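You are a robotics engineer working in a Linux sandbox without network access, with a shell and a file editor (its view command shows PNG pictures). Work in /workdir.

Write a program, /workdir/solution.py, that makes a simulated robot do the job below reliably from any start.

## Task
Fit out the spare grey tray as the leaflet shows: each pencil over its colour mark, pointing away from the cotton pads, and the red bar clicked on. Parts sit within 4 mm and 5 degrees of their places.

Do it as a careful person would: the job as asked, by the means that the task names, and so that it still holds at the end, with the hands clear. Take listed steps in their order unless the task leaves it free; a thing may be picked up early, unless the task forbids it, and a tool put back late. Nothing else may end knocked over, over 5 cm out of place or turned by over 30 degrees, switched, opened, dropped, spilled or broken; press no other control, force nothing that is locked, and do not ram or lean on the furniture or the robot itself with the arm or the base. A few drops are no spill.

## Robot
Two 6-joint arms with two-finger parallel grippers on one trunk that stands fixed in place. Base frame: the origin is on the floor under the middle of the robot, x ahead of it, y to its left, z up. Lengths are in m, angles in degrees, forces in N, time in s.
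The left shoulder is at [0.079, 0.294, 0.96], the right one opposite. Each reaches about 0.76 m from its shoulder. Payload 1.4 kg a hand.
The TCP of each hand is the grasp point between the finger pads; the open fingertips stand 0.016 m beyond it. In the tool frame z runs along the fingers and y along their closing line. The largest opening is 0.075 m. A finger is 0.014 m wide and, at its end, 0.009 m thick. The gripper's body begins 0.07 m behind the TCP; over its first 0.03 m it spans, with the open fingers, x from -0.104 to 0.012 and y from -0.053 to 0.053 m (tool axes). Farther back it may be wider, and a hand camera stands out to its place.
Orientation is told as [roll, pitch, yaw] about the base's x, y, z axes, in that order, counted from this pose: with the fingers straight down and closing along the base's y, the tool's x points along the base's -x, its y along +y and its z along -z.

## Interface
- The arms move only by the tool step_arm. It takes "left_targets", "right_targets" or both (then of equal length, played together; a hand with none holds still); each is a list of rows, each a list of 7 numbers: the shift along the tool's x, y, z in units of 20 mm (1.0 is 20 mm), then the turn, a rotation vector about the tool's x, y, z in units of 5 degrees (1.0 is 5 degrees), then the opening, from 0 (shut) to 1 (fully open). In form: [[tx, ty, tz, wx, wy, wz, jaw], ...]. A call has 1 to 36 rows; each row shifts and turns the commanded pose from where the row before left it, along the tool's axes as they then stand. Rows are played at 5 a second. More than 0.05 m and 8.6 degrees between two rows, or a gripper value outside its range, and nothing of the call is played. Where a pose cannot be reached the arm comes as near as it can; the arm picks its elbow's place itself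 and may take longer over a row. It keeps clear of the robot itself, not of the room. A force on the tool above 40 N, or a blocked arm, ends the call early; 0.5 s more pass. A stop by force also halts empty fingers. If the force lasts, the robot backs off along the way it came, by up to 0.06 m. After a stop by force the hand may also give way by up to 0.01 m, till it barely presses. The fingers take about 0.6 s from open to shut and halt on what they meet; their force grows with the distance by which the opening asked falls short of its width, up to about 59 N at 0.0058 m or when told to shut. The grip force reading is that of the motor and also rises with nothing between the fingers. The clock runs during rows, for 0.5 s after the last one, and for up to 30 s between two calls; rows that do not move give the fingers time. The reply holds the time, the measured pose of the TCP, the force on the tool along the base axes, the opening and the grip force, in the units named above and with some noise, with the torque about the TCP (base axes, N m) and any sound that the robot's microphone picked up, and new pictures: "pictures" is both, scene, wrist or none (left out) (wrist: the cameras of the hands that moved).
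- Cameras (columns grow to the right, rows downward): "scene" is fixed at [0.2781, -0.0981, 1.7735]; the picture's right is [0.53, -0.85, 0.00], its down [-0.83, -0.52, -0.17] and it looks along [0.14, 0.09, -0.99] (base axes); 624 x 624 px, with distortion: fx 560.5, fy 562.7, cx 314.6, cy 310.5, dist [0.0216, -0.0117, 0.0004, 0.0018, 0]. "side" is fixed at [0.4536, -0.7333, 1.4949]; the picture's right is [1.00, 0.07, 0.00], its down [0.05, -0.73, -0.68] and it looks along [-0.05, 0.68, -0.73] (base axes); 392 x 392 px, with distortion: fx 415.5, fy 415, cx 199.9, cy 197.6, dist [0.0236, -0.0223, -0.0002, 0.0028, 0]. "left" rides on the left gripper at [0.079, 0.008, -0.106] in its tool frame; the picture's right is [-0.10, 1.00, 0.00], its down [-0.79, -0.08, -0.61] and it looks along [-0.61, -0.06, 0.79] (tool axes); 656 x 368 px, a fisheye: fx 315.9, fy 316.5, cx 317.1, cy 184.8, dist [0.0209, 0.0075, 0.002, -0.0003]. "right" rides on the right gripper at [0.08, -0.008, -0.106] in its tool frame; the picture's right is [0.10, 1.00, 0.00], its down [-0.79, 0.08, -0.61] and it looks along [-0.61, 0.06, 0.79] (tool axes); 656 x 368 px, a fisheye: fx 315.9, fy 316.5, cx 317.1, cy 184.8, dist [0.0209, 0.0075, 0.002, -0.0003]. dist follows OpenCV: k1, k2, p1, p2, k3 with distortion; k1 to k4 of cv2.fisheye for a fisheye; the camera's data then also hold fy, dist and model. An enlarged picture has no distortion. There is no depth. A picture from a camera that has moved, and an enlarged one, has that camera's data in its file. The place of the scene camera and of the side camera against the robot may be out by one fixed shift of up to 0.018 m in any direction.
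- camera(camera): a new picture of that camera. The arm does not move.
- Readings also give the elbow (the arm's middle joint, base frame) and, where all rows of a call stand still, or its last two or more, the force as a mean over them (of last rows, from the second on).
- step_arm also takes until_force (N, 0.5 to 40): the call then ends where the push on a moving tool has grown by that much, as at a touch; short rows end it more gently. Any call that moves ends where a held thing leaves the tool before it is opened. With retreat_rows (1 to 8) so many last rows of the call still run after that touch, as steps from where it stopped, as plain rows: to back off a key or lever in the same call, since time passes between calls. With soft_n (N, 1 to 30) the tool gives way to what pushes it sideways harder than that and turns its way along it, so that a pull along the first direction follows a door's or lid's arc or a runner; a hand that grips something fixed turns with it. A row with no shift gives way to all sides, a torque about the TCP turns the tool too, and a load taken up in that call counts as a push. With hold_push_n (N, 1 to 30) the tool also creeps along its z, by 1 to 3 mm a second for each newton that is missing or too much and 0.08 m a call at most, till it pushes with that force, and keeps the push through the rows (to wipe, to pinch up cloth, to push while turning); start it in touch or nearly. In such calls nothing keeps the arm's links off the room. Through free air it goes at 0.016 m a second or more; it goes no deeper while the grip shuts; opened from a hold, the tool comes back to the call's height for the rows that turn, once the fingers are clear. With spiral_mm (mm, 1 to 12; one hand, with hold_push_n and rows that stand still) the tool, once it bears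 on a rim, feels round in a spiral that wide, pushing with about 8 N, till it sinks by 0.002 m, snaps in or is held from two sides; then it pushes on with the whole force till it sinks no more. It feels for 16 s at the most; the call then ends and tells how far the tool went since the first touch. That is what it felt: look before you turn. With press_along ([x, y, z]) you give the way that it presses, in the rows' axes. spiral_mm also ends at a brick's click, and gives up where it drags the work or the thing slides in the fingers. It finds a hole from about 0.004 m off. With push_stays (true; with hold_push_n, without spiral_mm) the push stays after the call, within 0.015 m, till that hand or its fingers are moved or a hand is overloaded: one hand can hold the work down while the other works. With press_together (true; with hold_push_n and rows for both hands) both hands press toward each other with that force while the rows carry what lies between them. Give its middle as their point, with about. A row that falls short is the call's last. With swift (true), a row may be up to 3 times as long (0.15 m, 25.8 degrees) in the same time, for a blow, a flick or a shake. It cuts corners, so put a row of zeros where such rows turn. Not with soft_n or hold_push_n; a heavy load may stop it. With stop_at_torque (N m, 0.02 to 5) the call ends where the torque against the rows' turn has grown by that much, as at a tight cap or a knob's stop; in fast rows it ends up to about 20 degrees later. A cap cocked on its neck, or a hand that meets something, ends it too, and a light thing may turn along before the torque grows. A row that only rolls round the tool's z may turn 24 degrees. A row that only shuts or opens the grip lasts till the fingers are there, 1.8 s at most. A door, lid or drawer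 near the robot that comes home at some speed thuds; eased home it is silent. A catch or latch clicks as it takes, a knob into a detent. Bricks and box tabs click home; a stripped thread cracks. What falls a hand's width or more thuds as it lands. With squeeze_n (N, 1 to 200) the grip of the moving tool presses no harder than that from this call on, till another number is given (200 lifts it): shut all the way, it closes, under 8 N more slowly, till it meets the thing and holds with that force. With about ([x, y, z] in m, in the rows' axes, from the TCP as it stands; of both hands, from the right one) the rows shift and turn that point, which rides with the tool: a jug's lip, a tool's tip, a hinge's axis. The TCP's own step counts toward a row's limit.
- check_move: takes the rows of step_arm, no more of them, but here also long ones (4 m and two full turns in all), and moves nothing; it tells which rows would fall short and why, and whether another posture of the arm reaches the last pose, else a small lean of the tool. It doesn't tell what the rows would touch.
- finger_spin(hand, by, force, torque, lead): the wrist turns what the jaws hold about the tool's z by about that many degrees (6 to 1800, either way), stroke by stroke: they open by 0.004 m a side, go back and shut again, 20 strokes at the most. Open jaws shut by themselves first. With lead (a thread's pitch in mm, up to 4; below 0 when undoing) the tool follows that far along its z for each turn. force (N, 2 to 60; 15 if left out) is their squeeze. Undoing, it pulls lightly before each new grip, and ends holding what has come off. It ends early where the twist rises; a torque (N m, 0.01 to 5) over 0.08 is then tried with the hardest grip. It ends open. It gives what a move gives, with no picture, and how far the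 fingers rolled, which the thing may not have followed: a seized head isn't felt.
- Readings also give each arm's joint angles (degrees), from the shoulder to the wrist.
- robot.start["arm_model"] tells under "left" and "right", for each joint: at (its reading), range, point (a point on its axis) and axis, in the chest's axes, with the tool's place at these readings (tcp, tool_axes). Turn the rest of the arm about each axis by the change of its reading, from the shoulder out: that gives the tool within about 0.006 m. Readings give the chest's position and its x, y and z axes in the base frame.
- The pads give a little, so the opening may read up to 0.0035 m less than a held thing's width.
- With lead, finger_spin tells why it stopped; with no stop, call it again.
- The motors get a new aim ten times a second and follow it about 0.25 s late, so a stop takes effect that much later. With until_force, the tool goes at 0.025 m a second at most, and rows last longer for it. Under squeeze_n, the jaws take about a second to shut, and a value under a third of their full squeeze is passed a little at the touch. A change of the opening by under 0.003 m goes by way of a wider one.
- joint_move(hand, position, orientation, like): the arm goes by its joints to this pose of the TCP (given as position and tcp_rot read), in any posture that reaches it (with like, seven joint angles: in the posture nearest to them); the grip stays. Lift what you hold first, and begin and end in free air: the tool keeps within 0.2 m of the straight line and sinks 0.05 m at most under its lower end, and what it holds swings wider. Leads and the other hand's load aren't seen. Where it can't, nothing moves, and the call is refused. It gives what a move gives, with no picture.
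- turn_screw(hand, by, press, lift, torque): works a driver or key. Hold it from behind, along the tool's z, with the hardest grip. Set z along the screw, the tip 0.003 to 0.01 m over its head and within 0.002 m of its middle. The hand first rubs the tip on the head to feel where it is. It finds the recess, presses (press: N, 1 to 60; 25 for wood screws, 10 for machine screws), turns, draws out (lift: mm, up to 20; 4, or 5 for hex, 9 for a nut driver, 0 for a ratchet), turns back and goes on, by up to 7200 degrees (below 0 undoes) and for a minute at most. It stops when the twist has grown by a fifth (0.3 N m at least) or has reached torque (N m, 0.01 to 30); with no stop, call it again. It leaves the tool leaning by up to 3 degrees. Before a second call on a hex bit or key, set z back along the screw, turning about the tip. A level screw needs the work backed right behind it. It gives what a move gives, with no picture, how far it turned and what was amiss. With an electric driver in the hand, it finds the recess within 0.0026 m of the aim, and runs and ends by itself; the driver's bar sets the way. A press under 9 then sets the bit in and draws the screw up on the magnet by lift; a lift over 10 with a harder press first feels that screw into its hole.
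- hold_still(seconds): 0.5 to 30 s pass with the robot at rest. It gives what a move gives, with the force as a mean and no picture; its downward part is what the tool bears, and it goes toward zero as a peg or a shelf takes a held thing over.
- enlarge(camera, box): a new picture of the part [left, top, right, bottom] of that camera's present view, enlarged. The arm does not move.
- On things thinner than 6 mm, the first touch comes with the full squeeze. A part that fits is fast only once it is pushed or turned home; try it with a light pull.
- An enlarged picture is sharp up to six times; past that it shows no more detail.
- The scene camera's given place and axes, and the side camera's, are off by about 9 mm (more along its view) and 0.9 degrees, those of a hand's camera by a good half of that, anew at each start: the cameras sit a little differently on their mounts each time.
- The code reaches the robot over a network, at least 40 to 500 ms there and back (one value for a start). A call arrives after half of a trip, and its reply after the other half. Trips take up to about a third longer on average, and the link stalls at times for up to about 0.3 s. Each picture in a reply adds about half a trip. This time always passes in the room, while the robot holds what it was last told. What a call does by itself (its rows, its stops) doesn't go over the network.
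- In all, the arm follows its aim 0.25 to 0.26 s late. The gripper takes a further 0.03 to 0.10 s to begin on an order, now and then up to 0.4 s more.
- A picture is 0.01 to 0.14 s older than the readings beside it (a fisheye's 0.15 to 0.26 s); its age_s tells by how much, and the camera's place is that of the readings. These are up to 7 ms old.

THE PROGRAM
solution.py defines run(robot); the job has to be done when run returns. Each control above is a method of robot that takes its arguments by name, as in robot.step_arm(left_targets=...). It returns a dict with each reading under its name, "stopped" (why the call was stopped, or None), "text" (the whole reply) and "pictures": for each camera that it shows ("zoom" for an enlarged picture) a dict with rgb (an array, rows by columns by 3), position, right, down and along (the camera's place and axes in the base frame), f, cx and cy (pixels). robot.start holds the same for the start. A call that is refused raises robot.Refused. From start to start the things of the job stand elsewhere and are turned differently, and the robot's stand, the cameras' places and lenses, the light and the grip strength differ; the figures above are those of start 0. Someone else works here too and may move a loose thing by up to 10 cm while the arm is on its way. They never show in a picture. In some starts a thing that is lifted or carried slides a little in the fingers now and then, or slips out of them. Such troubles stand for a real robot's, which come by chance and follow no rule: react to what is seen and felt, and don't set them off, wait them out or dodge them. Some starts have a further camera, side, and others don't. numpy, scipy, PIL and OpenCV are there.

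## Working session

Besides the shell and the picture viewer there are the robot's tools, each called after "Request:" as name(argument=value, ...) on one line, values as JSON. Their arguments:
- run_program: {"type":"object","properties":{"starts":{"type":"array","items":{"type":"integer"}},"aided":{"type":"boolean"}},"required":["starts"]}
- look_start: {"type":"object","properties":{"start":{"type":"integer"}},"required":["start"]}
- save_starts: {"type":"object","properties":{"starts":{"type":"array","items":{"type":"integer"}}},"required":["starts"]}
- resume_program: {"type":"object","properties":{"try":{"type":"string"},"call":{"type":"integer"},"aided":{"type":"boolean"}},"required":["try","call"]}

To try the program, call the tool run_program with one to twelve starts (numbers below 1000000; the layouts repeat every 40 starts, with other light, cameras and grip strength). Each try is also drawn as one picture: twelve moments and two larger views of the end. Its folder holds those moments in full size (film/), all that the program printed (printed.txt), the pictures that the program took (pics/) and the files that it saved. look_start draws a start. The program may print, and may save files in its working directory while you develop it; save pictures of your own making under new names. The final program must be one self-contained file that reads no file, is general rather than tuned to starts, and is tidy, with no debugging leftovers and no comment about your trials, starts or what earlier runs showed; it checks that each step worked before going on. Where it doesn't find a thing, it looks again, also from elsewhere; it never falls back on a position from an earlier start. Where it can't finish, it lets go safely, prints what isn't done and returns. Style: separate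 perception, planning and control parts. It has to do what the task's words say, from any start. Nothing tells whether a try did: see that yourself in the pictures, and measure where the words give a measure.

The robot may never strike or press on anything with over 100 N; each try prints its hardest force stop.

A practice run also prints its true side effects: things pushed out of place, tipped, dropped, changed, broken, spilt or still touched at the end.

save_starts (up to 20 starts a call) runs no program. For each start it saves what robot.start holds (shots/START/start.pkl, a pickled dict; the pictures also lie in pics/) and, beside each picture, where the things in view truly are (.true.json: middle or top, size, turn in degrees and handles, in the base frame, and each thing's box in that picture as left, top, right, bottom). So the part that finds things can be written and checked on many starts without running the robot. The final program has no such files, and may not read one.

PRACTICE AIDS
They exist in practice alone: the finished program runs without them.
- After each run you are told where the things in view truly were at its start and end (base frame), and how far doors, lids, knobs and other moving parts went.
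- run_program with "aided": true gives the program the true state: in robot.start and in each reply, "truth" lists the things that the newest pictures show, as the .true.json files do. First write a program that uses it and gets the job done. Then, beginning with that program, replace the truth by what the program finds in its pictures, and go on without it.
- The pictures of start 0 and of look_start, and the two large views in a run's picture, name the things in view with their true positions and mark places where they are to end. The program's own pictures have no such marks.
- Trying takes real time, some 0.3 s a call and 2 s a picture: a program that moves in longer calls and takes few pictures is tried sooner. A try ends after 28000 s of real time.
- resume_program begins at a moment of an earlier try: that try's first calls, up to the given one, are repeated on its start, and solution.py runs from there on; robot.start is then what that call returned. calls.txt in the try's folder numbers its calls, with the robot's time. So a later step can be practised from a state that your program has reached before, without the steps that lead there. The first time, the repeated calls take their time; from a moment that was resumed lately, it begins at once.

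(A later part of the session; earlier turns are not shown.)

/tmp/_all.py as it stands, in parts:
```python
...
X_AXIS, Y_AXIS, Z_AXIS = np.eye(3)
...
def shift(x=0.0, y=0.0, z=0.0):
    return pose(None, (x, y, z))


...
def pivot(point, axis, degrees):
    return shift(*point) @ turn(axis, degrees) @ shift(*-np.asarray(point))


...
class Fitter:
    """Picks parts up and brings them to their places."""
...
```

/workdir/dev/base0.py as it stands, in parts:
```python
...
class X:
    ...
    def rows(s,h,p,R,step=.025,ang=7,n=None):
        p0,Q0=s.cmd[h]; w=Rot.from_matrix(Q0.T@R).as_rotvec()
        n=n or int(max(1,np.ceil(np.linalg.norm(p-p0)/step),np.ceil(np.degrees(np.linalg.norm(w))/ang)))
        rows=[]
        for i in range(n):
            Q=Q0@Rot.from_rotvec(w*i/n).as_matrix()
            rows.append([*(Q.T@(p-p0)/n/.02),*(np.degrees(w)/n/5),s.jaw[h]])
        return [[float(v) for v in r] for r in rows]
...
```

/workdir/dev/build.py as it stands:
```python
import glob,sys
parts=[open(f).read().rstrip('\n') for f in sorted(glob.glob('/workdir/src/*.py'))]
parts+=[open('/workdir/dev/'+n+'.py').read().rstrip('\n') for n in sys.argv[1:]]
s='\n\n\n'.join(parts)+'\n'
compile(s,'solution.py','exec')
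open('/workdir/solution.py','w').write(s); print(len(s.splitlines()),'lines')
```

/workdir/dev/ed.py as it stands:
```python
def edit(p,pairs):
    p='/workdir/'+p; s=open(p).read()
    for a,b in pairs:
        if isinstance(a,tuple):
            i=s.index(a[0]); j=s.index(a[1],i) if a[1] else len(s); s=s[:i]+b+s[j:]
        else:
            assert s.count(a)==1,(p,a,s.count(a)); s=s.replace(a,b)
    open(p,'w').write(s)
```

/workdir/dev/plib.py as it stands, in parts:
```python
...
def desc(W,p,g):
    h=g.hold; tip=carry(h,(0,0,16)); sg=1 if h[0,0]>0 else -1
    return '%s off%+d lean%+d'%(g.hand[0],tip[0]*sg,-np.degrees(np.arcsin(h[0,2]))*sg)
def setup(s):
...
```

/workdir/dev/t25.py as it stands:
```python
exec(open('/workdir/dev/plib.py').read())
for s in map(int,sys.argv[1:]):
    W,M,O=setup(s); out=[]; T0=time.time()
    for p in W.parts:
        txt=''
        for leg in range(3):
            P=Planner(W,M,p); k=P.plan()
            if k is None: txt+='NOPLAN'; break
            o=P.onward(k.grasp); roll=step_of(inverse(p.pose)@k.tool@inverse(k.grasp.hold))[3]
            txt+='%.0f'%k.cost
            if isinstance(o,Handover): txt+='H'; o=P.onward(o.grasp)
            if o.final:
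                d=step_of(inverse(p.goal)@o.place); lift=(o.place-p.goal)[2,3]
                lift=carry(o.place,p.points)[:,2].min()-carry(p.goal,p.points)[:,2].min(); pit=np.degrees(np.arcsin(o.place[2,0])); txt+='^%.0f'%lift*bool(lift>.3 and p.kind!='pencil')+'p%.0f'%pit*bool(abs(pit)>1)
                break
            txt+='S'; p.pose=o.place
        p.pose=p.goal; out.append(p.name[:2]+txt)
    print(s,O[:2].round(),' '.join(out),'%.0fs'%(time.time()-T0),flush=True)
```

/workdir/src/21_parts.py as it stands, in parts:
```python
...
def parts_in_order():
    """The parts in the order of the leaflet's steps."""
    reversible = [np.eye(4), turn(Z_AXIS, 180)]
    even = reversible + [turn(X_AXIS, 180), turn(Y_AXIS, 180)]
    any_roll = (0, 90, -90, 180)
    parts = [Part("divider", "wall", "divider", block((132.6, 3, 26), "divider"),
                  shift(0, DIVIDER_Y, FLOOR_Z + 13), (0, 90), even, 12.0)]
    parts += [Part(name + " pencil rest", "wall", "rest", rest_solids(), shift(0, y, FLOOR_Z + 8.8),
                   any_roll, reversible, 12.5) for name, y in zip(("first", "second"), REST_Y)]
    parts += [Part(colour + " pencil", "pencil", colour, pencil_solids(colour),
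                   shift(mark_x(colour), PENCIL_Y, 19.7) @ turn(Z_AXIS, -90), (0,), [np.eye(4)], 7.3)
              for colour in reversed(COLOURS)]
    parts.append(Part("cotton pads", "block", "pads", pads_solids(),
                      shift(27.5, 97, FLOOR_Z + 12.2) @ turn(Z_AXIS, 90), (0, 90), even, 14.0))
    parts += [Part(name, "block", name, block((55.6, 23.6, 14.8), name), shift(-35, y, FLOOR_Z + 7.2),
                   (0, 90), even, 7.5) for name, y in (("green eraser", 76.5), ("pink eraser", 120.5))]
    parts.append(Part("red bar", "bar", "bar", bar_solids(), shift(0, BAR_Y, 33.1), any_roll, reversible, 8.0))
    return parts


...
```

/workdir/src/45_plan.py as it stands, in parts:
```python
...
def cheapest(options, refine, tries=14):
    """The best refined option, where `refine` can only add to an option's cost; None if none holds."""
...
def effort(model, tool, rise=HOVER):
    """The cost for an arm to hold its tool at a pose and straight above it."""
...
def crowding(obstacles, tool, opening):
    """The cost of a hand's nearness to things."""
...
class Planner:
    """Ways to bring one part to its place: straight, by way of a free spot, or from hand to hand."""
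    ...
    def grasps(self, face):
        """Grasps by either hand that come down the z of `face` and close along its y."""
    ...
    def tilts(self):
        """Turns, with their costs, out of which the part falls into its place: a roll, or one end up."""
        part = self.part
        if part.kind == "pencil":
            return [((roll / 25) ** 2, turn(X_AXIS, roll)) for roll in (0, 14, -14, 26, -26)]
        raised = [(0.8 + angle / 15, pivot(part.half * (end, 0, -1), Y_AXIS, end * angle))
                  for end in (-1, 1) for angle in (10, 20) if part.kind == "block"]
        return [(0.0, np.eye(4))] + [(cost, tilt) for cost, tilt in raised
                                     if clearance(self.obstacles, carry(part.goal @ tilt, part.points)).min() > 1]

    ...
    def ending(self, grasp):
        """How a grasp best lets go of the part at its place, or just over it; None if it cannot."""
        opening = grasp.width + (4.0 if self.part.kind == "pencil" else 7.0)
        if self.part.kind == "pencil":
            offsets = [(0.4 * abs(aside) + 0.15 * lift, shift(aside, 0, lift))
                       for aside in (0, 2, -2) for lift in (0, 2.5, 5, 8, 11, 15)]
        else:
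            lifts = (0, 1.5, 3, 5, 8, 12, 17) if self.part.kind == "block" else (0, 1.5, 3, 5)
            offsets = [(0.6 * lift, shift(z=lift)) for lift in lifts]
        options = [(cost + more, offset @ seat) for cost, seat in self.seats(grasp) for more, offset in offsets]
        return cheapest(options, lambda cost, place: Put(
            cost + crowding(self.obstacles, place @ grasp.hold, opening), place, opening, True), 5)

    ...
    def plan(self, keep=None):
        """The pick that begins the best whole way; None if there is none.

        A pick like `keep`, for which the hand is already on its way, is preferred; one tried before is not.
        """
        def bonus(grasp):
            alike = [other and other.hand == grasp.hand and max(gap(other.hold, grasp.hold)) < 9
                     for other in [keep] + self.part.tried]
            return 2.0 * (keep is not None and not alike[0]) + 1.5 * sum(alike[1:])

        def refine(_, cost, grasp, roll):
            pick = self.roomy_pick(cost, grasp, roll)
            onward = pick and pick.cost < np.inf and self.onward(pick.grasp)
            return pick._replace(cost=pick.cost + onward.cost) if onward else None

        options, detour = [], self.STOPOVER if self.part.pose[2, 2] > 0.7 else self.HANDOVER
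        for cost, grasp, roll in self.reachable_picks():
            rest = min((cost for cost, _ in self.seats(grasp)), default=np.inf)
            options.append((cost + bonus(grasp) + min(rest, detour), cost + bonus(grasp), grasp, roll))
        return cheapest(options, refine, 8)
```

```bash
cd /workdir && python - <<'E'
exec(open('dev/ed.py').read())
edit('src/21_parts.py',[('(0, 90), even, 7.5)','(0, 90), even, 6.5)')])
edit('src/45_plan.py',[('0.8 + angle / 15','1.5 + angle / 20'),('(0, 1.5, 3, 5, 8, 12, 17)','(0, 2.5, 5, 8, 12, 17)')])
E
python dev/build.py; cat > dev/t37.py <<'E'
exec(open('/workdir/dev/plib.py').read())
for s in map(int,sys.argv[1:]):
    W,M,O=setup(s)
    for p in W.parts[:-3]: p.pose=p.goal
    p=W.parts[-3]; P=Planner(W,M,p); rows=[]
    for g in P.grasps(np.eye(4)):
        if g.hand=='right': continue
        for pitch in (0,10,15,20,25,30):
            S=p.goal@pivot(p.half*(1,0,-1),Y_AXIS,pitch); T=S@g.hold; e=effort(M[g.hand],T)
            if e>12 or T[2,2]>-.65: continue
            lift=next((l for l in range(0,25) if crowding(P.obstacles,shift(z=l)@T,g.width+7)<np.inf),99)
            rows.append((lift*.6+e+g.cost,'%s p%d e%.1f g%.1f ^%d'%(desc(W,p,g),pitch,e,g.cost,lift)))
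    print(s,'; '.join(r[1] for r in sorted(rows)[:9]))
E
python dev/t37.py 2 8
```

```text
2387 lines
2 l off+15 lean+0 p30 e1.1 g0.8 ^0; l off+0 lean+0 p25 e1.2 g0.0 ^3; l off+15 lean-10 p25 e0.0 g1.0 ^4; l off+15 lean-10 p20 e2.1 g1.0 ^2; l off+0 lean-10 p20 e0.0 g0.2 ^7; l off+0 lean-10 p15 e1.9 g0.2 ^4; l off+0 lean+0 p30 e0.0 g0.0 ^8; l off+15 lean-10 p30 e1.1 g1.0 ^6; l off+0 lean-10 p25 e0.0 g0.2 ^10
8 l off+15 lean+0 p30 e1.1 g0.8 ^0; l off+0 lean+0 p25 e1.2 g0.0 ^3; l off+15 lean-10 p25 e0.0 g1.0 ^4; l off+15 lean-10 p20 e2.1 g1.0 ^2; l off+0 lean-10 p20 e0.0 g0.2 ^7; l off+0 lean-10 p15 e1.9 g0.2 ^4; l off+15 lean-10 p30 e0.0 g1.0 ^6; l off+0 lean+0 p30 e0.0 g0.0 ^8; l off+0 lean-10 p25 e0.0 g0.2 ^10
```

```bash
cd /workdir && python - <<'E'
exec(open('dev/ed.py').read())
edit('src/45_plan.py',[('for angle in (10, 20) if','for angle in (15, 20, 26) if'),('return cheapest(options, refine, 8)','return cheapest(options, refine, 30 if self.part.kind == "block" else 8)')])
E
python dev/build.py;  (python dev/t25.py 0 2 3 7 > /tmp/a.txt 2>&1 &  python dev/t25.py 8 9 11 14 > /tmp/b.txt 2>&1; wait); cat /tmp/a.txt /tmp/b.txt
```

```text
2387 lines
0 [356. -95.] di2 fi2 se0 pi4 pu2 bl2 tu3 gr2 ye2 or2 re4 co0 gr1 pi3 re3 42s
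2 [256. -95.] di5 fi5 se18H pi3 pu2 bl2 tu4 gr2 ye5 or5 re6 co0 gr8^5p-15 pi8^5p-15 re3 53s
3 [306.  55.] di1 fi4 se7S0 pi3 pu2 bl2 tu2 gr2 ye2 or2 re3 co1 gr4 pi5 re7S0 33s
7 [ 256. -145.] di5 fi2 se7S2 pi3 pu2 bl3 tu3 gr3 ye5 or6 re6 co7 gr8^5p-15 pi8^5p-15 re3 42s
8 [256.   5.] di4 fi2 se7 pi3 pu2 bl2 tu2 gr2 ye5 or4 re6 co12 gr8^5p-15 pi18^17 re2 55s
9 [356.   5.] di0 fi2 se5 pi3 pu2 bl2 tu2 gr2 ye2 or2 re3 co1 gr6 pi3 re0 32s
11 [406.  55.] di1 fi1 se11 pi3 pu2 bl3 tu2 gr2 ye2 or2 re3 co3p15 gr3 pi5 re2 32s
14 [256. -45.] di4 fi3 se4 pi3 pu2 bl2 tu2 gr2 ye5 or4 re6 co0 gr8^5p-15 pi8^5p15 re14H^2 48s
```

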